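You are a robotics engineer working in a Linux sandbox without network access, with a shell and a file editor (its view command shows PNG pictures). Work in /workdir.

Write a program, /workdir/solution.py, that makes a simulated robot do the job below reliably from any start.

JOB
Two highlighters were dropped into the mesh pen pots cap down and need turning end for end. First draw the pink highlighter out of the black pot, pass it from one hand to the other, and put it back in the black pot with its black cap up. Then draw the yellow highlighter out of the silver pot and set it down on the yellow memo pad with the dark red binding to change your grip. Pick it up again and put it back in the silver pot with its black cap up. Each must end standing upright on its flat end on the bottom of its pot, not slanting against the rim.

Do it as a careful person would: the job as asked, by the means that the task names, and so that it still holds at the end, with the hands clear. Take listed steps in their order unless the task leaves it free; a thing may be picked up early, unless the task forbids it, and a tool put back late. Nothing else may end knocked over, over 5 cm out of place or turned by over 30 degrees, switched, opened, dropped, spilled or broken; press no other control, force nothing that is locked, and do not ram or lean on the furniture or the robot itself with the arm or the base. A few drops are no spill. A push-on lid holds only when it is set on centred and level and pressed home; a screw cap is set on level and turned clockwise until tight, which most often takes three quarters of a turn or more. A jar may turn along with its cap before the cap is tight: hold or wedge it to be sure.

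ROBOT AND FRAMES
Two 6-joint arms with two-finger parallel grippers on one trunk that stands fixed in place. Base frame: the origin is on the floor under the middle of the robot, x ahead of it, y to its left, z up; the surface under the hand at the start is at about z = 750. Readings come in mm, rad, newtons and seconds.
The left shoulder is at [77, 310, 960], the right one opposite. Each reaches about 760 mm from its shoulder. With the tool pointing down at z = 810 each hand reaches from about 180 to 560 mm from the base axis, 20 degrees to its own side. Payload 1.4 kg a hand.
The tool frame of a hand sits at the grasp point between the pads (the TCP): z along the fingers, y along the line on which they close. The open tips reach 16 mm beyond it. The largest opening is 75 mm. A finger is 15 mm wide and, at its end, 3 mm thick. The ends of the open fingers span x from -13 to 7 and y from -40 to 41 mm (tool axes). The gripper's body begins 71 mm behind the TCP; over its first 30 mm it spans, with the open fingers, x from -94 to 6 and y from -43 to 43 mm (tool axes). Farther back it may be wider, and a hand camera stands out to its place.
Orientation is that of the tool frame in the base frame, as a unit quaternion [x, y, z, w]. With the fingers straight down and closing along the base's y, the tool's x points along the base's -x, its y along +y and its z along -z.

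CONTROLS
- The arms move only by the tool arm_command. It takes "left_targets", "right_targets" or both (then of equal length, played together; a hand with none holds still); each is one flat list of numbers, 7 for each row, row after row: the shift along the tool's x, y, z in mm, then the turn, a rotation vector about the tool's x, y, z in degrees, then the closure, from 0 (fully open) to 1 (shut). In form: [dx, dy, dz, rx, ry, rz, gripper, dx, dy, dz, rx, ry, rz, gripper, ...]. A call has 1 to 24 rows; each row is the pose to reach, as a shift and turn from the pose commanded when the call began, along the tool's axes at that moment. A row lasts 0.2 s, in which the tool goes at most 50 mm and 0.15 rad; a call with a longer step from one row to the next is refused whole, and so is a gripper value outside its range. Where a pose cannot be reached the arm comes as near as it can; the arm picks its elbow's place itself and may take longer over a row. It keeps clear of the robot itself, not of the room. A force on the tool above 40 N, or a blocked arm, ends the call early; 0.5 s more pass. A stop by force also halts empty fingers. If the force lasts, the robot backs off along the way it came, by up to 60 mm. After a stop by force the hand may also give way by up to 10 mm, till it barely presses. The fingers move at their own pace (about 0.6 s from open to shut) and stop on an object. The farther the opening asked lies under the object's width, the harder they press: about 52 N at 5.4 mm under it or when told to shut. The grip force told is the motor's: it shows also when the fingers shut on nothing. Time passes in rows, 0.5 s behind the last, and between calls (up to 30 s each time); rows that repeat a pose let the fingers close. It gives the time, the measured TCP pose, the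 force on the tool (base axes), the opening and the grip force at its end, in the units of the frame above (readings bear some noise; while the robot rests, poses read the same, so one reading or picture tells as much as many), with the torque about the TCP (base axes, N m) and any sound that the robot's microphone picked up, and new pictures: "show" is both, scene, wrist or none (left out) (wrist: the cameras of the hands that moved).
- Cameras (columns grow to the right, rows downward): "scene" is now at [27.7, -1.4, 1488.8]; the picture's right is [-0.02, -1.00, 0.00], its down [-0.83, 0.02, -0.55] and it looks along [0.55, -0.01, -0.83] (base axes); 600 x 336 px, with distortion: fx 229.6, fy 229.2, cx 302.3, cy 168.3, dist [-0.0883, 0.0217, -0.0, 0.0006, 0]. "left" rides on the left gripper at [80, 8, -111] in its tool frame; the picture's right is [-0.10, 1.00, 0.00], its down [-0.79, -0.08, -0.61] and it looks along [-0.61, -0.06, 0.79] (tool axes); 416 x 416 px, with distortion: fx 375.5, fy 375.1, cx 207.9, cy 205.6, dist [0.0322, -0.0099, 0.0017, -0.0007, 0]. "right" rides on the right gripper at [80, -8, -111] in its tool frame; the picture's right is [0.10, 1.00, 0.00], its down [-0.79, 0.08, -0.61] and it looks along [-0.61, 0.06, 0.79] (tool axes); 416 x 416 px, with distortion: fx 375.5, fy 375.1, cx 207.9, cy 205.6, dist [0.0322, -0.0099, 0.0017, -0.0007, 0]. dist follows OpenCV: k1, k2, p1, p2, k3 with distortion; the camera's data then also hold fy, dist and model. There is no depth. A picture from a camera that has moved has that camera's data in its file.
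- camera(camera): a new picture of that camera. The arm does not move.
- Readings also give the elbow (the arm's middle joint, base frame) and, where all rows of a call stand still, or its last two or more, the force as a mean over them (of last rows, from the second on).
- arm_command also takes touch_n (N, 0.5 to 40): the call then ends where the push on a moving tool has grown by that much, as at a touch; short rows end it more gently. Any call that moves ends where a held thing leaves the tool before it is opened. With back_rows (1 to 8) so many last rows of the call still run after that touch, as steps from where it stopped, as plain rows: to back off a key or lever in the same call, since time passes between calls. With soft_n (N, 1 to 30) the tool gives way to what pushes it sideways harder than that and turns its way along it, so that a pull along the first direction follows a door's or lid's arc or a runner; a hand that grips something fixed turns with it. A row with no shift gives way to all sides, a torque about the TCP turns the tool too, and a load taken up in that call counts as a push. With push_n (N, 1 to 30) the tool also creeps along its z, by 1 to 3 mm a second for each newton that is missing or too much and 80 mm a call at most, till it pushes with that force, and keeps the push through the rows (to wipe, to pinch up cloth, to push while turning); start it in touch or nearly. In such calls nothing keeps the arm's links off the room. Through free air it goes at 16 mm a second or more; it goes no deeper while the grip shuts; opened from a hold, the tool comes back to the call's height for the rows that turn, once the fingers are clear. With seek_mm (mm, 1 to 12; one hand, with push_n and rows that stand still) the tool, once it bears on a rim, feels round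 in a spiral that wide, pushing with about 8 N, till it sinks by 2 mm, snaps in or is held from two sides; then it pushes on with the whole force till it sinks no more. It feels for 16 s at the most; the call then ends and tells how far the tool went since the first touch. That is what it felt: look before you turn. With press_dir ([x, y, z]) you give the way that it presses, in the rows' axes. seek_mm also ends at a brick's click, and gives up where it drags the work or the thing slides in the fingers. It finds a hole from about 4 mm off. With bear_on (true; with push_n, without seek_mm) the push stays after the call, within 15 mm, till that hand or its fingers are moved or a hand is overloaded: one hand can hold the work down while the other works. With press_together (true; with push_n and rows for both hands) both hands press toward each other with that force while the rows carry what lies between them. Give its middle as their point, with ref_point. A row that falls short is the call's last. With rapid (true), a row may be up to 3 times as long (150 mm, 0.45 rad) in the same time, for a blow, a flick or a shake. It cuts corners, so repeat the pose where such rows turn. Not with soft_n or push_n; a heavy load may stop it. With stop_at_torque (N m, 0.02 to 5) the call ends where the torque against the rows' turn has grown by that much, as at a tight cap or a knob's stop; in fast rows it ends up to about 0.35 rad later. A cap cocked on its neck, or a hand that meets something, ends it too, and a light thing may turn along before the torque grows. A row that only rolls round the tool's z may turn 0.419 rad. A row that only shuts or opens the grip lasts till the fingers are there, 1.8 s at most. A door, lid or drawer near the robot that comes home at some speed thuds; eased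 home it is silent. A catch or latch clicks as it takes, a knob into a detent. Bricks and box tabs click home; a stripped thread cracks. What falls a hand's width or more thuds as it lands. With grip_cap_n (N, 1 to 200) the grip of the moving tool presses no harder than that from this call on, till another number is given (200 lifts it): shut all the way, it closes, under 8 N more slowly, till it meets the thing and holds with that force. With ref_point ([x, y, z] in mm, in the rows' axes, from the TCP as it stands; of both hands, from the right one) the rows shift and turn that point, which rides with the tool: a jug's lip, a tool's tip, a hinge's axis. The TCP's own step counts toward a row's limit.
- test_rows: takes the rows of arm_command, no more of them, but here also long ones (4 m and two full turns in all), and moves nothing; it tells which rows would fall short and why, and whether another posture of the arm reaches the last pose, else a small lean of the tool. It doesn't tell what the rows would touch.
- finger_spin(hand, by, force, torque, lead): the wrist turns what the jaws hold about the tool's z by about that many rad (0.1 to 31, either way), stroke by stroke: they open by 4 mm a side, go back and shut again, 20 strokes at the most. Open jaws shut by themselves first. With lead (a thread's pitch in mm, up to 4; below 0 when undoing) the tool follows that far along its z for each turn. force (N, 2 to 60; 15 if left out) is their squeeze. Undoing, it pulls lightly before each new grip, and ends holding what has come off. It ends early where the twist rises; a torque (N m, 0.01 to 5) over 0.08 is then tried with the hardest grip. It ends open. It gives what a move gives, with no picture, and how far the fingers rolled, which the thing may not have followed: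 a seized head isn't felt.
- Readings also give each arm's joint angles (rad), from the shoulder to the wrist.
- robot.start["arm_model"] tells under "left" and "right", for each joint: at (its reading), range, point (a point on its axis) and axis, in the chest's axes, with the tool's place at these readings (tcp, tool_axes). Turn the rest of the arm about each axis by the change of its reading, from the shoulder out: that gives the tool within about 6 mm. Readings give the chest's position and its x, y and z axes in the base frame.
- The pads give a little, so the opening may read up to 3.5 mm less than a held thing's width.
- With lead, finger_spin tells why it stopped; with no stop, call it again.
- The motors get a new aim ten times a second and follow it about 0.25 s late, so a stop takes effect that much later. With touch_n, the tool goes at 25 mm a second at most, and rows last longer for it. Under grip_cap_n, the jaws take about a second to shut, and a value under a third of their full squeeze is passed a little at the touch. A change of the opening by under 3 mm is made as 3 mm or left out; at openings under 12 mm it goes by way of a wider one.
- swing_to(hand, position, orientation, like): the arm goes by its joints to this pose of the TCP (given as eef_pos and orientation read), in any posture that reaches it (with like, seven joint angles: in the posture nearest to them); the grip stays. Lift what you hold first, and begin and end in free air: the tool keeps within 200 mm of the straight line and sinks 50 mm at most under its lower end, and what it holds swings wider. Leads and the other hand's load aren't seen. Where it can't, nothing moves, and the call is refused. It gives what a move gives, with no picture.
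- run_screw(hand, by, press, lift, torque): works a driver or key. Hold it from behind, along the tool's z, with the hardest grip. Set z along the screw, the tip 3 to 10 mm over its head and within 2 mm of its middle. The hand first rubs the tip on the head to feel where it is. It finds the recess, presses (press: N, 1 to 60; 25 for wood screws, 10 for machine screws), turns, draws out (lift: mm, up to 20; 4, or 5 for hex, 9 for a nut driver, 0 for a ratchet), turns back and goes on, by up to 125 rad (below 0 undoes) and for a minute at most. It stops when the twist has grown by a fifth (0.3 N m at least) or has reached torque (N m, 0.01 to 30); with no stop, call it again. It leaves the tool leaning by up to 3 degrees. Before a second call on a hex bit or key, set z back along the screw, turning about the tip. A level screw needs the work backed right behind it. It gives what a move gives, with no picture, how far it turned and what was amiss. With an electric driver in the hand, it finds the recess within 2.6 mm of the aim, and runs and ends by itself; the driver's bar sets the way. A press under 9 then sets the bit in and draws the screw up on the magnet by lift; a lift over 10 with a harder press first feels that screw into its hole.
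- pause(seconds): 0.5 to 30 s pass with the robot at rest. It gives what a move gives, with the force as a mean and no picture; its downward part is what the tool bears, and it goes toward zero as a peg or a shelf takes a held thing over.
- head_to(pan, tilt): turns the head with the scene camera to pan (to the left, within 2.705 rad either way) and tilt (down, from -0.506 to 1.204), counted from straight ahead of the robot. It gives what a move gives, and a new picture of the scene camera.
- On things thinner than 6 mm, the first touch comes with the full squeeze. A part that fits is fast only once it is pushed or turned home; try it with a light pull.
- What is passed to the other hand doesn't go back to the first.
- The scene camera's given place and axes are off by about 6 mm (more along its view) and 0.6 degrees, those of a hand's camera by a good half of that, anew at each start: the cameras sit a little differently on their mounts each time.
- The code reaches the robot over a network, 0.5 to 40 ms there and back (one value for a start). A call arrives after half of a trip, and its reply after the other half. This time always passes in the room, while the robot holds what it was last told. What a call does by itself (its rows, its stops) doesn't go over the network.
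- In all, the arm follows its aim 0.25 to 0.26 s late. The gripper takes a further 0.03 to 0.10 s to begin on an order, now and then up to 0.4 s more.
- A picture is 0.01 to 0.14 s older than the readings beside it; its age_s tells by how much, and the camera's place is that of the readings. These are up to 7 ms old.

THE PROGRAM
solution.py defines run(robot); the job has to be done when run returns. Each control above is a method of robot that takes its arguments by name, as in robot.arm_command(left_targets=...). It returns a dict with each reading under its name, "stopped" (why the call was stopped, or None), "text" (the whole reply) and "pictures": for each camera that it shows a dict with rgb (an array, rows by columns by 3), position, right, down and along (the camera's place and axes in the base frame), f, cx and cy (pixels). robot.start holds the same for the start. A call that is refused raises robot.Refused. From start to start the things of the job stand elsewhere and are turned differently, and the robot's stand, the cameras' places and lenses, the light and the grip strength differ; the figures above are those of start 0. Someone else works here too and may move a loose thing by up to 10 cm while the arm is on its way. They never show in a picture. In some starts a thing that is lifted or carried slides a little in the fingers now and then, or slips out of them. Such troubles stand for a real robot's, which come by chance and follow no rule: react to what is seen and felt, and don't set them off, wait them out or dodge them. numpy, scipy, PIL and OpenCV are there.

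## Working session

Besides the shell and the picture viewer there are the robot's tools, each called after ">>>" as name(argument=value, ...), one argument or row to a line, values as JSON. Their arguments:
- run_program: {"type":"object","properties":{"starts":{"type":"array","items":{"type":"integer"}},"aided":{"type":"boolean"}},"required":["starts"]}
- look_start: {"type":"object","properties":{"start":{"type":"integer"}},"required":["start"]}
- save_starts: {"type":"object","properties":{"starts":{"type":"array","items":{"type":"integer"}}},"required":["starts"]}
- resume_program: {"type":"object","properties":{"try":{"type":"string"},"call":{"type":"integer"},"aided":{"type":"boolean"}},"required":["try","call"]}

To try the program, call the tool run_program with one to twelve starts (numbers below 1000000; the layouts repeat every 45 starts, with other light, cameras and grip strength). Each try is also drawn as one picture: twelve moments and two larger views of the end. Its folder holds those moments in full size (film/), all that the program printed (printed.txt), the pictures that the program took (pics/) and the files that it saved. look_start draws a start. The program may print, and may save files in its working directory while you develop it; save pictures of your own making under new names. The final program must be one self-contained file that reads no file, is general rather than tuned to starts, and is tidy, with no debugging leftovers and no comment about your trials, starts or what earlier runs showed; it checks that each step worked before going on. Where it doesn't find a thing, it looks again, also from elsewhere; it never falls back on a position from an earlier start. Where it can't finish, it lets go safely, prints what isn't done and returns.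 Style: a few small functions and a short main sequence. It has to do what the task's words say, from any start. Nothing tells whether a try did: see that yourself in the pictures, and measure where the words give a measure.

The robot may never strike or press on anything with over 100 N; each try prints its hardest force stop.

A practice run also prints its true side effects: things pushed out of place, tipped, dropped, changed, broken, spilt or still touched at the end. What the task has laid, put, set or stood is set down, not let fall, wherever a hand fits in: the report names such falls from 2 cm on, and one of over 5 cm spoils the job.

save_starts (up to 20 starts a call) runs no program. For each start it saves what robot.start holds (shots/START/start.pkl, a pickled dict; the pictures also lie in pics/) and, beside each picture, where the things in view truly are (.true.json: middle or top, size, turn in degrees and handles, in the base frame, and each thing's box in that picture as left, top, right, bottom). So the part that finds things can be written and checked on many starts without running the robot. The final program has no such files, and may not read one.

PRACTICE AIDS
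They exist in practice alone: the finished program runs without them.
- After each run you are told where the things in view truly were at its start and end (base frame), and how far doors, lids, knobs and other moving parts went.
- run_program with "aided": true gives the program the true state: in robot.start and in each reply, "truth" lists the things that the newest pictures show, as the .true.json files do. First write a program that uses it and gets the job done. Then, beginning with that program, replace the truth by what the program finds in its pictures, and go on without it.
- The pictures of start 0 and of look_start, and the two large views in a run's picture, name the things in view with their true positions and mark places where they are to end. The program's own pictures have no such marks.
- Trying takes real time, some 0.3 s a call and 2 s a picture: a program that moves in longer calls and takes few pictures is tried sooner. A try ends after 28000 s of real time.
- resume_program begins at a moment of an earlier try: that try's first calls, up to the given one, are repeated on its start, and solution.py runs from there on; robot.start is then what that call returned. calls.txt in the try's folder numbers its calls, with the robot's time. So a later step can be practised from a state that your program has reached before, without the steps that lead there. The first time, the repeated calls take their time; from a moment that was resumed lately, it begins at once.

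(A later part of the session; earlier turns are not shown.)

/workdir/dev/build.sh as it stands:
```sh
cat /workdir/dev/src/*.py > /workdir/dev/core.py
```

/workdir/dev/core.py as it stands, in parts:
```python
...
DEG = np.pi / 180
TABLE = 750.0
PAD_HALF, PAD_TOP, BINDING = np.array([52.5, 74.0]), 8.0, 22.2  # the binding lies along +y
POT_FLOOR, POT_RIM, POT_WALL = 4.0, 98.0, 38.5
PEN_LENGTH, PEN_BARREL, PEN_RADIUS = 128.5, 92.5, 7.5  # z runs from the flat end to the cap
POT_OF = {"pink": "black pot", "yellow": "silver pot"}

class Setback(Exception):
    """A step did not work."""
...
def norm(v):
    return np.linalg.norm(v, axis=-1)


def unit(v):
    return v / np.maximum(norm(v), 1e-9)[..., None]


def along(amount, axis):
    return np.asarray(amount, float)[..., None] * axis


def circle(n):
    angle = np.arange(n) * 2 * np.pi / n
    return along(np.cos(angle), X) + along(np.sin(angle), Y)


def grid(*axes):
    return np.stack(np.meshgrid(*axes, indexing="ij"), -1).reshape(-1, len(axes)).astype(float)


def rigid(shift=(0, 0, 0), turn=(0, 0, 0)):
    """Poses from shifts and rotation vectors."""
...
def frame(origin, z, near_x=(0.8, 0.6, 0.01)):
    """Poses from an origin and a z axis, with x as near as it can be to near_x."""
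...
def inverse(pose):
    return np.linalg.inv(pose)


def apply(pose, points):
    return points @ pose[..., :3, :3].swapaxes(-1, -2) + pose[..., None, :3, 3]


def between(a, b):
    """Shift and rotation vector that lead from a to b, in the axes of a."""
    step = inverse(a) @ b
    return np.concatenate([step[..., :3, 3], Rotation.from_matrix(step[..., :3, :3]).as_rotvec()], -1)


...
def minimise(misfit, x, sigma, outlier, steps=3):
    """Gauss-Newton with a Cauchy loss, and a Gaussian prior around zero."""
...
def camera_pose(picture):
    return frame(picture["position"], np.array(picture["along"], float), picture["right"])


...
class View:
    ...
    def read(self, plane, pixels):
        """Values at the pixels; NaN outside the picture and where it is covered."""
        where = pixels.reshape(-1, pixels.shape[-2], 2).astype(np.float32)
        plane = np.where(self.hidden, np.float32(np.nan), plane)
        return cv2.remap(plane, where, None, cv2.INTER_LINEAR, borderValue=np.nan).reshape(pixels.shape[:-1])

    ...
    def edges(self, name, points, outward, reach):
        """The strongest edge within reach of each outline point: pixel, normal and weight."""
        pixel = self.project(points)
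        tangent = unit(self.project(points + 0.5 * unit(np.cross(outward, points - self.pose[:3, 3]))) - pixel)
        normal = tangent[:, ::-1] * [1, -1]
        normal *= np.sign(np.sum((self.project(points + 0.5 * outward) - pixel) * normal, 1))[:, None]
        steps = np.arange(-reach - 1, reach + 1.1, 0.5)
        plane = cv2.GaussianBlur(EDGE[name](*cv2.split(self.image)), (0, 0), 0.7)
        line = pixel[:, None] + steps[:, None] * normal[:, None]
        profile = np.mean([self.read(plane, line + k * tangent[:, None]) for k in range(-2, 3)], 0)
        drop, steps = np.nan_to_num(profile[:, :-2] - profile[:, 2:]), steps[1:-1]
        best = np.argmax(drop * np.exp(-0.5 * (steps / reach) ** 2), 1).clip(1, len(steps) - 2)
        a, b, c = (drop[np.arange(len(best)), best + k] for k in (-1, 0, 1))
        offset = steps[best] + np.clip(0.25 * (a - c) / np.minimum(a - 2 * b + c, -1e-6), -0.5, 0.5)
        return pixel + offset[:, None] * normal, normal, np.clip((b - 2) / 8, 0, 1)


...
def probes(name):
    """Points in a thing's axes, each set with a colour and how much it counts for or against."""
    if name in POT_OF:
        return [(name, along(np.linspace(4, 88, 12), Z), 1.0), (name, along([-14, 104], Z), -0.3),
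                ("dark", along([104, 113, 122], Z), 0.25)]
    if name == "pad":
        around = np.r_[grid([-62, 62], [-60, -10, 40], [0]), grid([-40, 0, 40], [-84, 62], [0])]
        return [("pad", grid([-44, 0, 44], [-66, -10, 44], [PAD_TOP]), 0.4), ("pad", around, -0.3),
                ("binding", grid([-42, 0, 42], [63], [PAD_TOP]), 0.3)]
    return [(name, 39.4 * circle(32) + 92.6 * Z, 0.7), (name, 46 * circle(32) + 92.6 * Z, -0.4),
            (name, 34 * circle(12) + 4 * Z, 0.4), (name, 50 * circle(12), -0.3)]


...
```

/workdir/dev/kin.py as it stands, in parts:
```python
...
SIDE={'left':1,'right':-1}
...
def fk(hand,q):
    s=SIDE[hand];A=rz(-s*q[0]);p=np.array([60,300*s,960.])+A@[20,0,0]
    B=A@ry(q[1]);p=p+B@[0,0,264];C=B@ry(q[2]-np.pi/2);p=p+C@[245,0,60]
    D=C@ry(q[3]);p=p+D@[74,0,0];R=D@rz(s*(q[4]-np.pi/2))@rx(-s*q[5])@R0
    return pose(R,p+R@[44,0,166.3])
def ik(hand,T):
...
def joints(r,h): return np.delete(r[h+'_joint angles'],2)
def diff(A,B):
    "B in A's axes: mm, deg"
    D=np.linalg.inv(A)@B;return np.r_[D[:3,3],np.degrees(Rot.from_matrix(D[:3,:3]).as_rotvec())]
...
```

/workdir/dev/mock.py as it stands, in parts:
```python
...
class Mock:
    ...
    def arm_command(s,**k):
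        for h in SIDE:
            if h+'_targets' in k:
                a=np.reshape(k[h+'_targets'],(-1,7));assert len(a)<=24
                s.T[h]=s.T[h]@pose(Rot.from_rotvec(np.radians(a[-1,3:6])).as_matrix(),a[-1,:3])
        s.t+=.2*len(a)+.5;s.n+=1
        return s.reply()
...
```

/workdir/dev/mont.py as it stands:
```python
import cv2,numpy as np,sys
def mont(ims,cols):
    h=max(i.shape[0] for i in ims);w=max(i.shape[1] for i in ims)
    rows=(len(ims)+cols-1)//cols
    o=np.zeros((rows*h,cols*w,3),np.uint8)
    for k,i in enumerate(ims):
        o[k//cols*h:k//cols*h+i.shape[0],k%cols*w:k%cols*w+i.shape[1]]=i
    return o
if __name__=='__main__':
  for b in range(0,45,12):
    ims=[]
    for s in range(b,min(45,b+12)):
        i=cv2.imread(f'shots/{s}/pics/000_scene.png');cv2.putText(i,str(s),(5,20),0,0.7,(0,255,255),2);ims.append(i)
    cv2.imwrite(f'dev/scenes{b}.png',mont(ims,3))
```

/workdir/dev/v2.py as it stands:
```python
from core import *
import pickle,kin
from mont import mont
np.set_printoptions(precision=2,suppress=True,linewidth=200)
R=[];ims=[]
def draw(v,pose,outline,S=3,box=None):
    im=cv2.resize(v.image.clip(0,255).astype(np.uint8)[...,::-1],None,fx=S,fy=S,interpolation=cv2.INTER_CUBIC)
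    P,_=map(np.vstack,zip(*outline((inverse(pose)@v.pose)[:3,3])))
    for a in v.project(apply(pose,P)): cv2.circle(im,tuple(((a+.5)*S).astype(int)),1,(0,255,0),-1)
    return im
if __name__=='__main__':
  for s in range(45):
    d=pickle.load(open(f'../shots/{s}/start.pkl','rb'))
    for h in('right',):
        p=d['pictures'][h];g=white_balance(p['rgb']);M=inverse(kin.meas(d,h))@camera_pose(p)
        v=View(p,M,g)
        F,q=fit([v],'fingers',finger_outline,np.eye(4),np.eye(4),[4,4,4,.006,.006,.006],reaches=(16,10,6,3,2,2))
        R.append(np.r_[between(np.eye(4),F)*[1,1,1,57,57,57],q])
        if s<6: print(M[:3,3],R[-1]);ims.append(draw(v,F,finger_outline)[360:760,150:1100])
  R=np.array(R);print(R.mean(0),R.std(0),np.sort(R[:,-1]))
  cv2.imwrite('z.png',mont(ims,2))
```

View /workdir/dev/z.png

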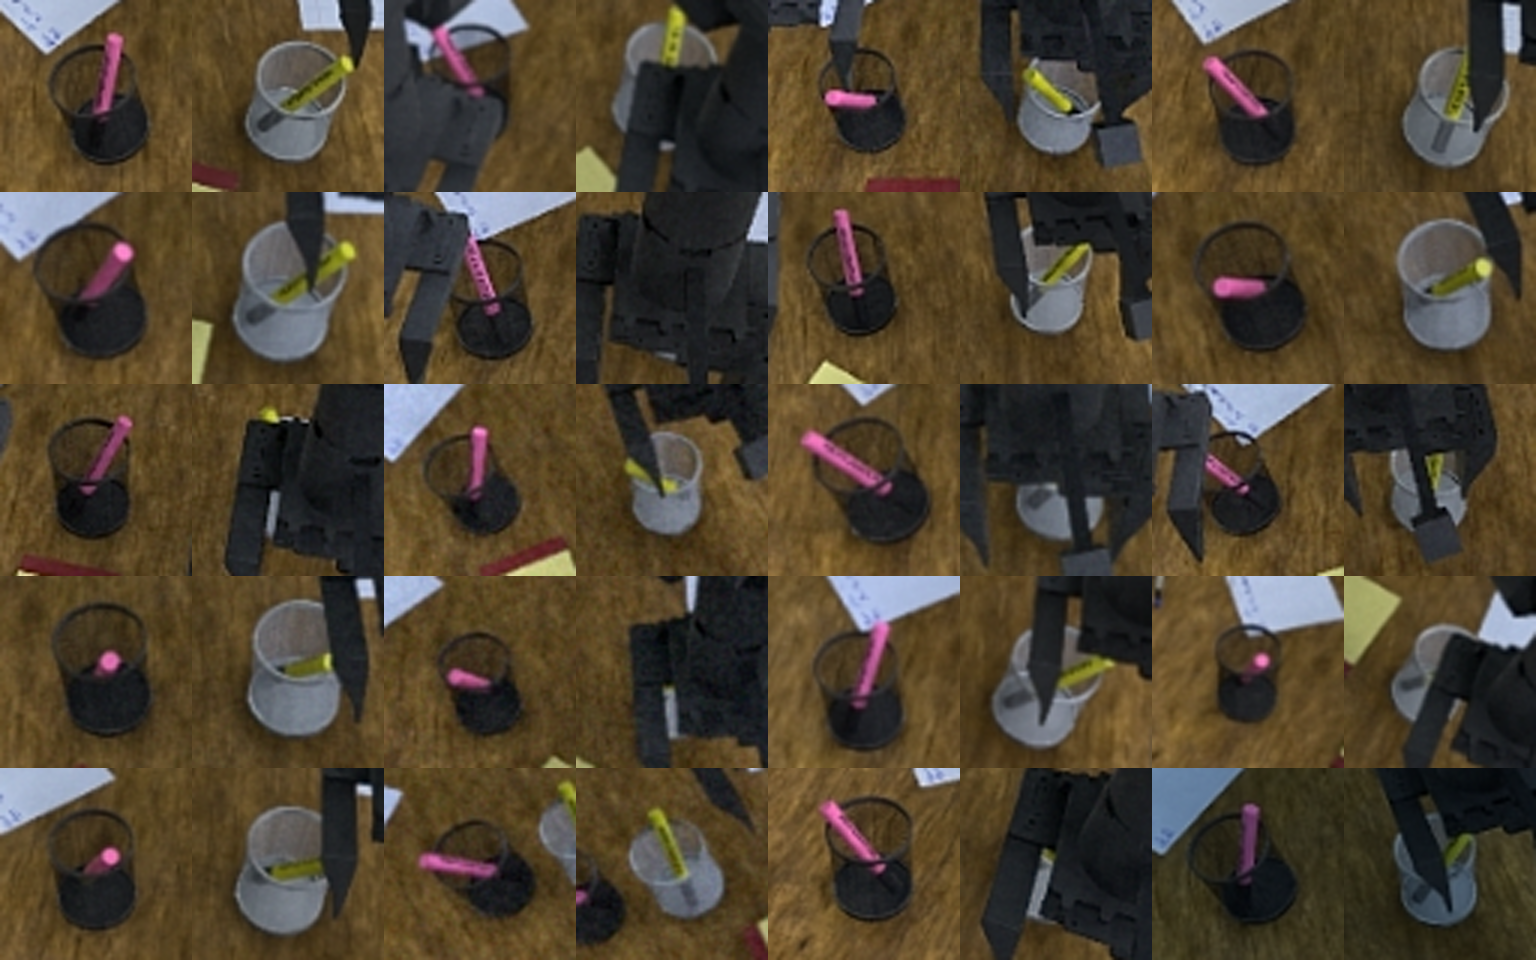

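```bash
cd /workdir/dev; cat > v6.py <<'E'
from v2 import *
def wood(rgb):
    px=cv2.blur(rgb,(5,5))[::4,::4].reshape(-1,3)+np.float32(1);r,g,b=px.T
    warm=(r>1.4*b)&(g>1.25*b)&(r>25)
    red=(r/g)[warm]
    w=px[warm][red>0.9*np.percentile(red,80)] if warm.any() else px
    return np.median(w,0),len(w)/len(px)
for s in(7,16):
    log=pickle.load(open(f'../runs/008_start{s}/log.pkl','rb'))
    for h in('left','right'):
        W=np.array([wood(r['pictures'][h]['rgb'])[0] for r in log if h in r['pictures']]);print(s,h,W.mean(0),W.std(0),W[:14,0])
for s in range(0,45,3):
    d=pickle.load(open(f'../shots/{s}/start.pkl','rb'));print(s,[(c,w.astype(int).tolist(),round(f,2)) for c in d['pictures'] for w,f in [wood(d['pictures'][c]['rgb'])]])
E
python3 v6.py
```

```text
7 left [82.33 63.37 35.77] [6.27 5.01 3.31] [83. 80. 86. 80. 86. 77. 82. 88. 91. 77. 92. 92. 94. 92.]
7 right [102.27  77.43  42.1 ] [5.69 4.41 2.91] [ 94. 102. 105.  96. 112. 100. 116. 102. 103.  97.  99. 105. 109. 102.]
16 left [90.2  72.97 42.83] [5.92 5.03 4.03] [ 87.  95.  84.  89.  99.  94.  89.  82.  95.  86.  89.  91. 102.  97.]
16 right [86.2  71.6  41.07] [5.26 4.51 2.76] [92. 87. 85. 89. 88. 83. 84. 92. 80. 81. 91. 89. 81. 93.]
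0 [('scene', [94, 71, 38], 0.15), ('right', [115, 88, 49], 0.52), ('left', [135, 105, 61], 0.43)]
3 [('scene', [71, 59, 33], 0.16), ('right', [90, 73, 41], 0.45), ('left', [94, 75, 41], 0.51)]
6 [('scene', [73, 61, 35], 0.24), ('right', [89, 73, 41], 0.58), ('left', [110, 88, 50], 0.54)]
9 [('scene', [79, 60, 33], 0.13), ('right', [92, 71, 40], 0.44), ('left', [113, 87, 52], 0.28)]
12 [('scene', [92, 72, 37], 0.15), ('right', [98, 76, 40], 0.44), ('left', [111, 87, 47], 0.51)]
15 [('scene', [72, 56, 29], 0.14), ('right', [88, 74, 43], 0.42), ('left', [103, 84, 48], 0.43)]
18 [('scene', [69, 55, 30], 0.22), ('right', [82, 67, 38], 0.54), ('left', [96, 78, 45], 0.36)]
21 [('scene', [80, 64, 34], 0.23), ('right', [89, 73, 43], 0.52), ('left', [69, 53, 30], 0.33)]
24 [('scene', [75, 57, 30], 0.18), ('right', [90, 69, 37], 0.47), ('left', [105, 81, 45], 0.34)]
27 [('scene', [63, 49, 25], 0.25), ('right', [98, 77, 42], 0.51), ('left', [111, 89, 51], 0.28)]
30 [('scene', [65, 53, 29], 0.14), ('right', [82, 67, 37], 0.45), ('left', [117, 93, 53], 0.34)]
33 [('scene', [75, 60, 33], 0.17), ('right', [104, 80, 43], 0.5), ('left', [119, 94, 55], 0.29)]
36 [('scene', [80, 67, 38], 0.24), ('right', [80, 63, 34], 0.61), ('left', [104, 87, 53], 0.3)]
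39 [('scene', [90, 71, 41], 0.16), ('right', [106, 84, 48], 0.4), ('left', [126, 99, 58], 0.3)]
42 [('scene', [59, 54, 32], 0.19), ('right', [77, 60, 32], 0.55), ('left', [102, 80, 43], 0.38)]
```

```bash
cd /workdir/dev; cat t6.py | head -50; cat > f1.py <<'E'
import pickle
from kin import *
np.set_printoptions(precision=2,suppress=True,linewidth=200)
for s in(7,16,27):
    log=pickle.load(open(f'../runs/008_start{s}/log.pkl','rb'))
    for h in SIDE:
        L=[r for r in log if r['hand']==h];C=np.array([ik(h,r['cmd']) for r in L]);Q=np.array([joints(r,h) for r in L])
        ok=[k for k in range(1,len(L)) if L[k].get('pictures')]
        B=np.degrees(C-Q)[ok];S=np.sign(C[1:]-Q[:-1])[np.array(ok)-1];q=Q[ok]
        out=[]
        for j in range(6):
            G=np.c_[S[:,j],np.ones(len(q))]
            if j==1:G=np.c_[G,np.sin(q[:,1]),np.sin(q[:,1]+q[:,2]-.24)]
            x=np.linalg.lstsq(G,B[:,j],rcond=None)[0];out.append(f'{x} {np.std(B[:,j]-G@x):.2f}')
        print(s,h,*out)
E
python3 f1.py
```

```text
import pickle
from kin import *
from scipy.optimize import least_squares
np.set_printoptions(precision=2,suppress=True,linewidth=220)
out=pickle.load(open('cal.pkl','rb'))
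def D(x): return pose(Rot.from_rotvec(np.radians(x[3:])).as_matrix(),x[:3])
def levers(q):
    a=q[1];b=a+q[2]-np.pi/2;c=b+q[3]
    l4=74*np.cos(c)+80*np.cos(c)*np.cos(q[4]-np.pi/2);l3=245*np.cos(b)+60*np.sin(b);l2=264*np.sin(a)
    return np.array([(l2*2.2+l3*1.5+l4)/700,(l3*1.5+l4)/500,l4/150])
for (s,h),L in out.items():
    for d in L: d['qq']=ik(h,d['M']);d['sg']=np.clip((ik(h,d['cmd'])-d['qq'])/.004,-1,1);d['tc']=np.linalg.inv(d['C'])@d['M'];d['lv']=levers(d['qq'])
    S=pose(np.eye(3),[60,300*SIDE[h],920]);Si=np.linalg.inv(S)
    def res(z):
        R=[];B0=S@D(np.r_[z[16:21],0])@Si;W=pose(np.eye(3),L[0]['pad'])@D(np.r_[z[12:15],0,0,z[15]])@pose(np.eye(3),-L[0]['pad']);Dm=D(z[6:12])
        for d in L:
            dq=z[:6]+z[21:27]*d['sg'];dq[1:4]+=z[27:30]*d['lv']
            A=B0@fk(h,d['qq']+np.radians(dq))@Dm;B=W@d['U']@d['tc']
            R.append(np.r_[B[:3,3]-A[:3,3],np.degrees(Rot.from_matrix(B[:3,:3]@A[:3,:3].T).as_rotvec())])
        return np.array(R)
    e=1e-3;p0=np.r_[[5]*6,[3]*3,[.4]*3,.4,.4,.1,.3]
    print('==',s,h)
    for name,pr in(('base',np.r_[p0,[5]*3,[1]*2,[e]*9]),('base+backlash',np.r_[p0,[5]*3,[1]*2,[1]*6,[e]*3]),('backl+sag',np.r_[p0,[e]*5,[1]*9]),('all',np.r_[p0,[5]*3,[1]*2,[1]*9])):
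        z=least_squares(lambda u:np.r_[(res(u*pr)/[1,1,1,.2,.2,.2]).ravel(),u],np.zeros(30),loss='soft_l1',max_nfev=12).x*pr
        print(name,'rms',np.sqrt((res(z)**2).mean(0)))
    print('  dq',z[:6],'mount',z[6:12],'\n  base',z[16:21],'backlash',z[21:27],'sag',z[27:])
7 left [ 0.15 -0.07] 0.14 [ 0.56 -0.59  0.48  0.53] 0.25 [ 0.42 -0.27] 0.36 [0.27 0.11] 0.29 [ 0.37 -0.03] 0.14 [ 0.28 -0.02] 0.22
7 right [0.14 0.06] 0.17 [ 0.58  1.05  0.07 -1.16] 0.27 [ 0.32 -0.1 ] 0.23 [0.23 0.04] 0.20 [ 0.38 -0.01] 0.13 [0.26 0.09] 0.22
16 left [ 0.18 -0.02] 0.14 [ 0.56  1.79  0.01 -1.82] 0.17 [ 0.4 -0. ] 0.20 [ 0.2  -0.07] 0.19 [0.45 0.03] 0.14 [0.3  0.03] 0.13
16 right [0.18 0.01] 0.12 [ 0.77 -0.11 -0.83  0.51] 0.18 [0.34 0.03] 0.29 [ 0.21 -0.04] 0.24 [ 0.42 -0.02] 0.16 [0.31 0.06] 0.11
27 left [ 0.18 -0.02] 0.10 [ 0.53 -0.59  0.    0.5 ] 0.17 [ 0.41 -0.05] 0.20 [ 0.31 -0.  ] 0.21 [ 0.34 -0.06] 0.13 [ 0.33 -0.02] 0.15
27 right [0.21 0.02] 0.07 [ 0.68 -2.78  0.27  2.66] 0.22 [ 0.33 -0.1 ] 0.24 [0.26 0.01] 0.27 [ 0.42 -0.09] 0.11 [ 0.29 -0.01] 0.15
```

```bash
cd /workdir/dev/src; cat > b_vision.py <<'E'

# ---------------------------------------------------------------- vision

WOOD = np.float32([100, 78, 42])
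# For each surface: a feature of (r, g, b) that rises across its edge, from outside to inside.
EDGE = {
    "pink": lambda r, g, b: np.clip(np.minimum(r - g, 0.3 * r + 0.7 * b - g), 0, 60),
    "yellow": lambda r, g, b: np.clip(g - 1.4 * b - 0.2 * r, 0, 60) + np.clip(g - 0.62 * r - 0.38 * b, 0, 25),
    "dark": lambda r, g, b: -np.maximum(r, g).clip(None, 90),
    "pad": lambda r, g, b: g / 2,
    "black pot": lambda r, g, b: -np.clip(np.maximum(r - b, 0.8 * (g - 110)), -25, 90),
    "silver pot": lambda r, g, b: -np.clip(r - b, -25, 90),
}
# For each surface: margins by which (r, g, b), as shares of their sum s, pass for its colour.
COLOUR = {
    "pink": lambda r, g, b, s: [(r - g - 0.07) / 0.05, (b - g - 0.04) / 0.03, (s - 70) / 40],
    "yellow": lambda r, g, b, s: [(g - 0.62 * r - 0.38 * b - 0.07) / 0.06, (1.3 * r - g) / 0.03, (s - 100) / 40],
    "dark": lambda r, g, b, s: [(150 - s) / 50],
    "pad": lambda r, g, b, s: [(0.29 - b) / 0.02, (b - 0.16) / 0.02, (g - 0.9 * r) / 0.02, (s - 260) / 50],
    "binding": lambda r, g, b, s: [(r - g - 0.08) / 0.04, (b - 0.8 * g) / 0.03],
    "black pot": lambda r, g, b, s: [(b - 0.26) / 0.05, (230 - s) / 60],
    "silver pot": lambda r, g, b, s: [(b - 0.27) / 0.05, (s - 180) / 50, (640 - s) / 60],
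}
STAR = unit(grid(*[[-1, 0, 1]] * 3))


def camera_pose(picture):
    return frame(picture["position"], np.array(picture["along"], float), picture["right"])


def wood_colours(rgb):
    """A sample of the pixels that show the desk: the reddest of the brown and yellow ones."""
    pixels = cv2.blur(rgb, (5, 5))[::6, ::6].reshape(-1, 3) + np.float32(1)
    r, g, b = pixels.T
    warm = pixels[(r > 1.4 * b) & (g > 1.25 * b) & (r > 25)]
    redness = warm[:, 0] / warm[:, 1]
    return warm[redness > 0.9 * np.percentile(np.r_[redness, 1], 80)]


class Camera:
    """Balances the colours of one camera's pictures on the wood that it has seen so far."""

    def __init__(self):
        self.wood = WOOD[None]

    def view(self, picture, pose):
        self.wood = np.r_[self.wood, wood_colours(picture["rgb"])]
        return View(picture, pose, picture["rgb"] * (WOOD / np.median(self.wood, 0)))


class View:
    """A colour-balanced image, with its lens and the pose that it was taken from."""

    def __init__(self, lens, pose, image):
        self.lens, self.pose, self.image = lens, pose, image.astype(np.float32)
        self.hidden = np.zeros(image.shape[:2], np.uint8)

    def project(self, points):
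        local = (points - self.pose[:3, 3]) @ self.pose[:3, :3]
        depth = np.maximum(local[..., 2], 1)
        x, y = local[..., 0] / depth, local[..., 1] / depth
        k1, k2, p1, p2, k3 = self.lens["dist"]
        rr = np.minimum(x * x + y * y, 3)
        k = 1 + rr * (k1 + rr * (k2 + rr * k3))
        u = x * k + 2 * p1 * x * y + p2 * (rr + 2 * x * x)
        v = y * k + 2 * p2 * x * y + p1 * (rr + 2 * y * y)
        return np.stack([self.lens["f"] * u + self.lens["cx"], self.lens["fy"] * v + self.lens["cy"]], -1)

    def hide(self, centres, radii):
        """Mark the hull of these spheres as covered."""
        points = (centres[:, None] + radii[:, None, None] * STAR).reshape(-1, 3)
        points = points[(points - self.pose[:3, 3]) @ self.pose[:3, 2] > 20]
        if len(points):
            cv2.fillConvexPoly(self.hidden, cv2.convexHull(self.project(points).round().astype(np.int32)), 1)

    def read(self, plane, pixels):
        """Values at the pixels; NaN outside the picture and where it is covered."""
        plane = np.where(self.hidden, np.float32(np.nan), plane)
        parts = np.array_split(pixels.astype(np.float32), len(pixels) // 30000 + 1)
        return np.vstack([cv2.remap(plane, part, None, cv2.INTER_LINEAR, borderValue=np.nan) for part in parts])

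    def likeness(self, colour, points):
        """How well the colour at the points fits, from -1 to 1; NaN where they are not seen."""
        soft = cv2.GaussianBlur(self.image, (0, 0), self.lens["f"] / 300)
        total = soft.sum(-1) + 1
        margin = np.min(COLOUR[colour](*cv2.split(soft / total[..., None]), total), 0)
        return self.read(cv2.GaussianBlur(margin.clip(-1, 1), (0, 0), 1), self.project(points))

    def edges(self, surface, points, outward, reach):
        """The strongest edge within reach of each outline point: pixel, normal and weight."""
        pixel = self.project(points)
        tangent = unit(self.project(points + 0.5 * unit(np.cross(outward, points - self.pose[:3, 3]))) - pixel)
        normal = tangent[:, ::-1] * [1, -1]
        normal *= np.sign(np.sum((self.project(points + 0.5 * outward) - pixel) * normal, 1))[:, None]
        steps = np.arange(-reach - 1, reach + 1.1, 0.5)
        plane = cv2.GaussianBlur(EDGE[surface](*cv2.split(self.image)), (0, 0), 0.7)
        line = pixel[:, None] + steps[:, None] * normal[:, None]
        profile = np.mean([self.read(plane, line + k * tangent[:, None]) for k in range(-2, 3)], 0)
        drop, steps = np.nan_to_num(profile[:, :-2] - profile[:, 2:]), steps[1:-1]
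        best = np.argmax(drop * np.exp(-0.5 * (steps / reach) ** 2), 1).clip(1, len(steps) - 2)
        a, b, c = (drop[np.arange(len(best)), best + k] for k in (-1, 0, 1))
        offset = steps[best] + np.clip(0.25 * (a - c) / np.minimum(a - 2 * b + c, -1e-6), -0.5, 0.5)
        return pixel + offset[:, None] * normal, normal, np.clip((b - 2) / 8, 0, 1)


# Outlines are lists of (points, outward directions) in a thing's axes, as seen from an eye.

def silhouette(points, tangent, outward, eye):
    normal = unit(np.cross(tangent, points - eye))
    return points, normal * np.sign(np.sum(normal * outward, -1))[:, None]


def band(eye, radius, height, half_width, half_height, n, sense=1):
    radial = circle(n)
    points, normal = silhouette(radius * radial + height * Z, np.cross(Z, radial), sense * radial, eye)
    across = np.tanh(4 * np.sum(normal * radial, 1))[:, None] * radial
    return points + half_width * across + along(half_height * np.tanh(4 * normal[:, 2]), Z), normal


def flanks(eye, radius, heights):
    angles = np.arctan2(eye[1], eye[0]) + np.arccos(radius / max(norm(eye[:2]), radius)) * np.array([-1, 1])
    sides = along(np.cos(angles), X) + along(np.sin(angles), Y)
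    return [(radius * side + along(heights, Z), np.tile(side, (len(heights), 1))) for side in sides]


def pen_end(eye, height, sense, facing):
    """The near (facing 1) or far (facing -1) half of a circle round the pen."""
    radial = apply(frame((0, 0, 0), Z, facing * eye), circle(24)[np.arange(-4, 5)])
    return silhouette(PEN_RADIUS * radial + height * Z, np.cross(Z, radial), sense * Z, eye)


def pot_outline(eye):
    return [band(eye, 39.4, 92.6, 1.65, 3.15, 60), band(eye, 39.4, 92.6, 1.65, 3.15, 40, -1),
            band(eye, 40.0, 4.2, 1.3, 4.2, 60)] + flanks(eye, 39.7, np.linspace(15, 82, 10))


def pad_outline(eye):
    corners = np.c_[[[1, 1], [-1, 1], [-1, -1], [1, -1]] * PAD_HALF, [PAD_TOP] * 4]
    corners[:2, 1] -= BINDING
    return [silhouette(np.linspace(a, b, 22)[1:-1], b - a, np.cross(b - a, Z), eye)
            for a, b in zip(corners, np.roll(corners, -1, 0))]


def barrel_outline(eye):
    return flanks(eye, PEN_RADIUS, np.linspace(3, PEN_BARREL - 3, 22)) + [
        pen_end(eye, 0, -1, np.sign(eye[2])), pen_end(eye, PEN_BARREL, 1, 1)]


def cap_outline(eye):
    return flanks(eye, PEN_RADIUS, np.linspace(PEN_BARREL + 3, PEN_LENGTH - 5, 7))


def finger_outline(eye):
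    lines = (([6.2, 40.5, 13], [6.2, 43, -2], Y), ([-5.8, 37.5, 12], [-22.8, 37.5, -5], -Y),
             ([6.2, 38.3, 14], [6.2, 39.7, 14], Z))
    return [silhouette(np.linspace(a, b, 10) * mirror, np.subtract(b, a) * mirror, outward * mirror, eye)
            for a, b, outward in lines for mirror in ([1, 1, 1], [1, -1, 1])]


OUTLINES = {"pad": {"pad": pad_outline}, "fingers": {"dark": finger_outline},
            **{pot: {pot: pot_outline} for pot in POT_OF.values()},
            **{pen: {pen: barrel_outline, "dark": cap_outline} for pen in POT_OF}}


def trace(view, name, pose, reach):
    """A thing's outline points, with the pixel, normal and weight of the edge found near each."""
    parts = []
    for surface, outline in OUTLINES[name].items():
        points, outward = map(np.vstack, zip(*outline((inverse(pose) @ view.pose)[:3, 3])))
        parts.append((points, *view.edges(surface, apply(pose, points), outward @ pose[:3, :3].T, reach)))
    return [np.concatenate(column) for column in zip(*parts)]


def fit(views, name, pose, axes, shift, turn, reaches=(8, 5, 3, 2, 2)):
    """Move a pose until its outline lies on the edges; also gives the share of it that then does.

    It shifts and turns in the given axes by about the given amounts. The result holds for the
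    first view: the others may be a little out of place, and edges may look a little wide.
    """
    sigma = np.r_[shift * np.ones(3), turn * np.ones(3), np.tile([1.5, 1.5, 1.5, 0.15], len(views))]
    sigma[6:9] = 1e-3
    x, local = np.zeros(len(sigma)), inverse(axes) @ pose

    def seen(x, k):
        return rigid(x[6 + 4 * k:9 + 4 * k]) @ axes @ rigid(x[:3], x[3:6]) @ local

    def gaps(x):
        return np.concatenate([np.sum((views[k].project(apply(seen(x, k), points)) - pixel) * normal, 1) + x[9 + 4 * k]
                               for k, (points, pixel, normal, _) in enumerate(traces)])

    for reach in reaches:
        traces = [trace(view, name, seen(x, k), reach) for k, view in enumerate(views)]
        weight = np.concatenate([entry[-1] for entry in traces])
        x = minimise(lambda x: weight * gaps(x), x, sigma, reach / 4)
    return seen(x, 0), np.mean(weight * (abs(gaps(x)) < 1))


def probes(name):
    """Points in a thing's axes, each set with a colour and how much it counts for or against.

    The x axis of a round thing faces the camera.
    """
    if name in POT_OF:
        barrel = np.linspace(4, 88, 12)
        return [(name, along(barrel, Z), 0.5), (name, grid([0], [-12, 12], barrel[::2]), -0.35),
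                (name, along([-12, 104], Z), -0.15), ("dark", along([102, 112, 122], Z), 0.1)]
    if name == "pad":
        around = np.r_[grid([-62, 62], [-60, -10, 40], [0]), grid([-40, 0, 40], [-84, 62], [0])]
        return [("pad", grid([-44, 0, 44], [-66, -10, 44], [PAD_TOP]), 0.35), ("pad", around, -0.45),
                ("binding", grid([-42, 0, 42], [63], [PAD_TOP]), 0.2)]
    half = circle(24)[np.arange(-6, 7)]
    around = np.r_[49 * half, -49 * half + 96 * Z, grid([0], [-49, 49], [25, 50, 75])]
    return [(name, 39.4 * circle(32) + 92.6 * Z, 0.25), (name, np.r_[34 * circle(12), 18 * circle(6)] + 4 * Z, 0.25),
            (name, around, -0.5)]


def scores(views, name, poses):
    """How well the colours in the views fit each pose: 1 at best, 0 for an even surface."""
    total = 0
    for view in views:
        origins = poses[:, :3, 3]
        facing = poses if name == "pad" else frame(origins, poses[:, :3, 2], view.pose[:3, 3] - origins)
        for colour, points, weight in probes(name):
            total = total + weight * np.nan_to_num(view.likeness(colour, apply(facing, points))).mean(1)
    return total / len(views)


def showing(view, colour, points):
    """The points that show this colour, 400 at most."""
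    likeness = np.nan_to_num(view.likeness(colour, points[:, None])[:, 0])
    points = points[likeness > max(0.5 * likeness.max(), 0)]
    return points[::len(points) // 400 + 1]

E
python3 - <<'E'
import re
p='/workdir/dev/src/b_vision.py'
s=open(p).read()
s=s.replace('radial = apply(frame((0, 0, 0), Z, facing * eye), circle(24)[np.arange(-4, 5)])','radial = apply(frame((0, 0, 0), Z, facing * eye), circle(24)[np.arange(-4, 5)])')
open(p,'w').write(s)
E
cat > c_arms.py <<'E'

# ---------------------------------------------------------------- arms

LOW = np.array([-2.583, -1.535, 0.49, -1.535, 0.2, -2.059])
HIGH = np.array([3.019, 2.059, 2.8, 1.535, 2.94, 2.059])
FRICTION = np.array([0.15, 0.5, 0.3, 0.2, 0.33, 0.25]) * DEG  # how far each joint trails its aim
# Spread of an arm's errors: joint offsets, wrist sag, base shift, base tilt, camera turn.
ERRORS = np.r_[np.array([0.8, 1.1, 1.1, 2.2, 2.2, 2.4, 0.7]) * DEG, 4, 4, 2, [0.7 * DEG] * 2, [0.35 * DEG] * 3]
FLANGE = frame([166.3, 0, -44], X, -Z)
WIDE, AJAR, SHUT = 75.0, 40.0, 0.0  # openings of the fingers
# Spheres that fill a finger (x, z, radius) and the rest of the hand (x, y, z, radius).
FINGER = np.array([[4.5, 14.3, 1.7], [-1.5, 14.3, 1.7], [4.5, 8, 2.3], [-7.5, 8, 2.3], [4, 1, 3], [-13, 1, 3],
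                   [3, -10, 4.5], [-23, -10, 4.5], [1, -22, 7], [-35, -22, 7], [-2, -38, 11], [-28, -38, 11],
                   [-54, -38, 11], [-5, -54, 14], [-35, -54, 14], [-62, -54, 14], [-82, -54, 12]])
PALM = np.r_[grid([-74, -44, -14], [-24, 24], [-80], [30]), grid([-44], [0], [-115, -145, -170], [40])]
STALK = np.array([[15, 0, -140, 18], [42, 0, -140, 18], [68, 0, -138, 18], [88, 0, -120, 32]])


def links(side, q):
    """Poses of the shoulder, the elbow, the wrist and the tool at these joint angles."""
    a, b, c, d, e, f = np.moveaxis(q, -1, 0)
    shoulder = rigid([60, 300 * side, 960], along(-side * a, Z)) @ rigid(20 * X, along(b, Y))
    elbow = shoulder @ rigid(264 * Z, along(c - np.pi / 2, Y))
    wrist = elbow @ rigid([245, 0, 60], along(d, Y))
    hand = wrist @ rigid(74 * X, along(side * (e - np.pi / 2), Z)) @ rigid(turn=along(-side * f, X))
    return shoulder, elbow, wrist, hand @ FLANGE


def joints_for(side, tool):
    """Joint angles for tool poses; the elbow comes out straight where they are too far."""
    hand = tool @ inverse(FLANGE)
    x, y, z = np.moveaxis(hand[..., :3, 3] - [60, 300 * side, 960], -1, 0)
    yaw = np.arctan2(y, x)
    m = rigid(turn=along(-yaw, Z)) @ hand
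    pitch, swing = np.arctan2(-m[..., 2, 0], m[..., 0, 0]), np.arcsin(m[..., 1, 0].clip(-1, 1))
    out, up = np.hypot(x, y) - 20 - 74 * np.cos(pitch), z + 74 * np.sin(pitch)
    upper, fore = 264, np.hypot(245, 60)
    bend = np.arccos(np.clip((out ** 2 + up ** 2 - upper ** 2 - fore ** 2) / (2 * upper * fore), -1, 1))
    b = np.arctan2(out, up) - np.arctan2(fore * np.sin(bend), upper + fore * np.cos(bend))
    c = bend + np.arctan2(60, 245)
    return np.stack([-side * yaw, b, c, pitch - b - c + np.pi / 2, np.pi / 2 + side * swing,
                     side * np.arctan2(m[..., 1, 2], m[..., 1, 1])], -1)


def slack(q):
    return np.minimum(q - LOW, HIGH - q)


class Arm:
    """One arm. Its q are joint readings; its poses are true ones, after the errors found so far."""

    def __init__(self, robot, name, side):
        self.robot, self.name, self.side, self.camera = robot, name, side, Camera()
        self.errors, self.opening = np.zeros(len(ERRORS)), WIDE
        self.held = None  # the pose of a held pen, in the tool's axes
        self.claims = []  # postures that the other arm has to leave room for
        self.read(robot.start)
        self.aim, self.lead, self.trim = self.q, np.zeros(6), np.zeros(6)
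        picture = robot.start["pictures"][name]
        self.mount = inverse(self.pose()) @ camera_pose(picture)
        self.camera.view(picture, self.mount)

    def read(self, reply):
        self.q, self.gap = np.delete(reply[self.name + "_joint angles"], 2), reply[self.name + "_finger_gap"]

    def base(self):
        pivot = rigid([60, 300 * self.side, 920])
        return pivot @ rigid(self.errors[7:10], [*self.errors[10:12], 0]) @ inverse(pivot)

    def offsets(self, q):
        return self.errors[:6] + along(self.errors[6] * np.sin(q[..., 1:4].sum(-1)), np.eye(6)[3])

    def frames(self, q):
        return self.base() @ np.array(links(self.side, q + self.offsets(q)))

    def pose(self, q=None):
        return self.frames(self.q if q is None else q)[-1]

    def eye(self, q):
        return self.pose(q) @ rigid(turn=self.errors[12:]) @ self.mount

    def solve(self, tool):
        q = joints_for(self.side, inverse(self.base()) @ tool)
        return q - self.offsets(q - self.errors[:6])

    def parts(self, q, opening):
        """The arm as groups of spheres (centres, radii), the two fingers first."""
        shoulder, elbow, wrist, tool = self.frames(q)
        x, z, r = FINGER.T
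        groups = [(tool, np.c_[x, sign * (opening / 2 + r), z, r]) for sign in (-1, 1)]
        groups += [(tool, PALM), (tool, STALK), (wrist, grid([0, 45], [0], [0], [48])),
                   (elbow, grid([60, 120, 180], [0], [55], [50])), (shoulder, grid([0], [0], [130, 200, 264], [55]))]
        return [(apply(pose, spheres[:, :3]), spheres[:, 3]) for pose, spheres in groups]

    def spheres(self, q, opening, held=None):
        parts = self.parts(q, opening)
        if held is not None:
            parts.append((apply(self.pose(q) @ held, along(np.linspace(4, PEN_LENGTH - 4, 9), Z)), np.full(9, 9.0)))
        return np.concatenate([centres for centres, _ in parts], -2), np.concatenate([radii for _, radii in parts])

    def send(self, aims, show="none"):
        """One call of the robot; it raises a setback after a stop, a short row or a slip."""
        rows = between(links(self.side, self.aim)[-1], links(self.side, np.array(aims))[-1])
        rows = np.c_[rows[:, :3], rows[:, 3:] / DEG, np.full(len(rows), 1 - self.opening / WIDE)]
        try:
            reply = self.robot.arm_command(**{self.name + "_targets": rows.ravel().tolist()}, show=show)
        except self.robot.Refused as why:
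            raise Setback(f"the {self.name} arm refused a move: {why}") from why
        self.read(reply)
        self.aim = aims[-1]
        trouble = reply["stopped"] or (abs(self.aim - self.q).max() > 6 * DEG and "it fell short")
        if trouble:
            self.aim, self.trim = self.q, np.zeros(6)
        if self.held is not None and self.gap < PEN_RADIUS:
            self.held, trouble = None, "the pen slipped out"
        if trouble:
            raise Setback(f"{self.name} arm: {trouble}")
        return reply

    def follow(self, path, pace):
        """Go through finely spaced postures, leading the friction, by about pace mm a row."""
        aims = [self.aim]
        for q, step in zip(path, np.diff(np.vstack([self.q, path]), axis=0)):
            self.lead = np.clip(self.lead + 8 * step, -FRICTION, FRICTION)
            aims.append(q + self.lead + self.trim)
        tools = links(self.side, np.array(aims))[-1]
        steps = between(tools[:-1], tools[1:])
        effort = np.max([norm(steps[:, :3]) / pace, norm(steps[:, 3:]) / 0.14, abs(np.diff(aims, axis=0)).max(1) / 0.15], 0)
        effort = np.r_[0, np.cumsum(effort + 1e-6)]
        marks = np.r_[np.linspace(0, effort[-1], int(effort[-1]) + 2)[1:], effort[-1]]
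        rows = np.stack([np.interp(marks, effort, joint) for joint in np.transpose(aims)], 1)
        for part in np.array_split(rows, len(rows) // 22 + 1):
            self.send(part)

    def glide(self, tool, pace=20, tolerance=3.0):
        """Go straight to a pose, then make up for what the soft joints leave undone."""
        start = self.pose()
        steps = np.linspace(0, between(start, tool), 30)[1:]
        path = self.solve(start @ rigid(steps[:, :3], steps[:, 3:]))
        if slack(path[-1]).min() < -0.02 or abs(np.diff(path, axis=0)).max() > 0.1:
            raise Setback(f"the {self.name} hand cannot go straight there")
        self.follow(path, pace)
        for _ in range(5):
            miss = between(self.pose(), tool)
            if max(norm(miss[:3]), norm(miss[3:]) / (0.6 * DEG)) < tolerance:
                break
            self.trim = self.trim + 0.6 * (path[-1] - self.q)
            self.follow(path[-1:], 40)

    def back_off(self, distance):
        self.glide(self.pose() @ rigid(-distance * Z), tolerance=10)

    def grip(self, opening):
        self.opening = opening
        self.send([self.aim] * 2)

E
cat > d_desk.py <<'E'

# ---------------------------------------------------------------- the desk, and ways across it

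FAR = 5000
# Boxes (low corner, high corner) that the arms stay out of: the desk's sides and back, the trunk.
KEEP_OUT = np.array([[[-FAR, 400, 0], [FAR, FAR, 930]], [[-FAR, 540, 0], [FAR, FAR, FAR]],
                     [[250, -FAR, 0], [FAR, -470, 1100]], [[720, -FAR, 0], [FAR, FAR, 1000]],
                     [[-FAR, -170, 0], [70, 170, FAR]]])
STANDOFF = 75.0  # how far from a grip the hand begins and ends its straight way
RANDOM = np.random.default_rng(0)


def distance_to(name, pose, points):
    local = (points - pose[:3, 3]) @ pose[:3, :3]
    if name == "pad":
        return norm((abs(local) - [*PAD_HALF, PAD_TOP]).clip(0))
    radius, half = (PEN_RADIUS, PEN_LENGTH / 2) if name in POT_OF else (POT_RADIUS, POT_RIM / 2)
    return np.hypot((norm(local[..., :2]) - radius).clip(0), (abs(local[..., 2] - half) - half).clip(0))


def distance_to_spheres(centres, radii, points):
    parts = np.array_split(points.reshape(-1, 3), points.size // 30000 + 1)
    return np.concatenate([(cdist(part, centres) - radii).min(1) for part in parts]).reshape(points.shape[:-1])


def cheapest(cost, what):
    """The index of the lowest cost."""
    if not np.isfinite(cost).any():
        raise Setback(f"there is no way to {what}")
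    return np.unravel_index(np.argmin(cost), np.shape(cost))


class Desk:
    """The two arms, and what is known of the things before them."""

    def __init__(self, robot):
        self.robot, self.camera = robot, Camera()
        self.arms = left, right = Arm(robot, "left", 1), Arm(robot, "right", -1)
        left.other, right.other = right, left
        self.things = {}  # poses of the pad, the pots and the pens that no hand holds
        self.sightings = []  # (name, arm, its joints, the thing's pose in its camera's axes)
        self.turners = {}  # for each pen whose grip has been changed: the arms that may stand it

    def distances(self, points, other):
        """From the points to the desk, the zones, each thing and, if one is given, the other arm."""
        yield points[..., 2] - TABLE
        for low, high in KEEP_OUT:
            yield norm(np.maximum(low - points, points - high).clip(0))
        for name, pose in self.things.items():
            yield distance_to(name, pose, points)
        for q in [other.q] + other.claims if other else []:
            yield distance_to_spheres(*other.spheres(q, other.gap, other.held), points) - 15

    def room(self, arm, q, opening, held=None, other=None):
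        centres, radii = arm.spheres(q, opening, held)
        return np.array([(distance - radii).min(-1) for distance in self.distances(centres, other)])

    def rate(self, arm, tools, opening=AJAR, margin=0, held=None, other=None):
        """The cost of tool poses: it rises near joint limits and obstacles, and is infinite beyond."""
        q, cost = arm.solve(tools), np.full(tools.shape[:-2], np.inf)
        within = slack(q).min(-1) > 0.06
        if within.any():
            room = self.room(arm, q[within], opening, held, other) - margin
            strain = np.exp(-slack(q[within]) / 0.2).sum(-1) + np.exp(-room.clip(0) / 5).sum(0)
            cost[within] = np.where(room.min(0) > 0, strain, np.inf)
        return cost

    def rate_visits(self, arm, tools, lift, opening=AJAR):
        """The cost of reaching tool poses along the fingers, and of lifting from there."""
        cost = np.zeros(tools.shape[:-2])
        for stops in (tools, tools @ rigid(-20 * Z), tools @ rigid(-STANDOFF * Z), rigid(lift) @ tools):
            possible = np.isfinite(cost)
            cost[possible] += self.rate(arm, stops[possible], opening)
        return cost

    def route(self, arm, goal):
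        """The shortest clear way to a posture, directly or by one or two others; or None."""
        def room(q):
            return self.room(arm, q, max(arm.opening, arm.gap), arm.held, arm.other)

        ends = room(np.array([arm.q, goal]))
        for count, spread in [(1, 0)] + [(40, spread) for spread in np.geomspace(0.12, 0.9, 12)]:
            corners = np.tile(np.linspace(arm.q, goal, 4), (count, 1, 1))
            corners[:, 1:3] += spread * (RANDOM.normal(size=(count, 1, 6)) + 0.5 * RANDOM.normal(size=(count, 2, 6)))
            corners[:, 1:3] = corners[:, 1:3].clip(LOW + 0.03, HIGH - 0.03)
            paths = np.concatenate([np.linspace(corners[:, k], corners[:, k + 1], 12, axis=1) for k in range(3)], 1)
            gone = np.cumsum(norm(np.diff(arm.pose(paths)[..., :3, 3], axis=1, prepend=arm.pose()[:3, 3] + 0 * paths[:, :1, :3])), 1)
            need = np.minimum(ends[:, :1, None] - 2 + 0.15 * gone, ends[:, 1:, None] - 2 + 0.15 * (gone[:, -1:] - gone))
            clear = (room(paths) > need.clip(None, 25)).all((0, 2))
            if clear.any():
                return paths[clear][norm(np.diff(paths[clear], axis=1)).sum(1).argmin()]
        return None

    def travel(self, arm, tool):
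        goal = arm.solve(tool)
        path = self.route(arm, goal)
        if path is None:
            raise Setback(f"the {arm.name} arm finds no clear way")
        arm.trim = np.zeros(6)
        arm.follow(path, 45)

    def park(self, arm):
        tool = frame([320, 380 * arm.side, 1040], np.array([0.3, 0, -1]), -X)
        if abs(arm.solve(tool) - arm.q).max() > 0.15:
            self.travel(arm, tool)

    def calibrate(self):
        """Find the arms' errors with which everything sighted stands level on the desk, and still."""
        names, arms, q, seen = (np.array(column) for column in zip(*self.sightings))
        pairs = [pair for name in set(names) for pair in zip(*[np.flatnonzero(names == name)[k:] for k in (0, 1)])]
        before, after = np.array(pairs, int).reshape(-1, 2).T
        pad = names == "pad"

        def sighted(errors):
            for arm, own in zip(self.arms, errors.reshape(2, -1)):
                arm.errors = own
            return np.where((arms == self.arms[0])[:, None, None], *[arm.eye(q) for arm in self.arms]) @ seen

        def misfit(errors):
            poses = sighted(errors)
            moved = poses[after] - poses[before]
            tilt = poses[:, :2, 2] / np.where(pad, 0.25 * DEG, 0.6 * DEG)[:, None]
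            turned = moved[pad[after], :2, 0] / (0.25 * DEG)
            return np.r_[tilt.ravel(), poses[:, 2, 3] - TABLE, moved[:, :2, 3].ravel(), turned.ravel()]

        errors = np.concatenate([arm.errors for arm in self.arms])
        for outlier in (8, 4, 2):
            errors = minimise(misfit, errors, np.tile(ERRORS, 2), outlier)
        for name, pose in zip(names, sighted(errors)):
            self.things[name] = frame([*pose[:2, 3], TABLE], Z, pose[:3, 0])

E
sed -i 's/POT_FLOOR, POT_RIM, POT_WALL = 4.0, 98.0, 38.5/POT_FLOOR, POT_RIM, POT_WALL, POT_RADIUS = 4.0, 98.0, 38.0, 41.0/' a_geometry.py
cd ..; sh build.sh; python3 - <<'E'
from core import *
import kin
q=np.array([.3,.5,1.2,.4,2.2,-1.])
for h,s in kin.SIDE.items():
    T=links(s,q)[-1];print(abs(T-kin.fk(h,q)).max(),joints_for(s,T))
E
```

```text
0.0 [ 0.3  0.5  1.2  0.4  2.2 -1. ]
0.0 [ 0.3  0.5  1.2  0.4  2.2 -1. ]
```

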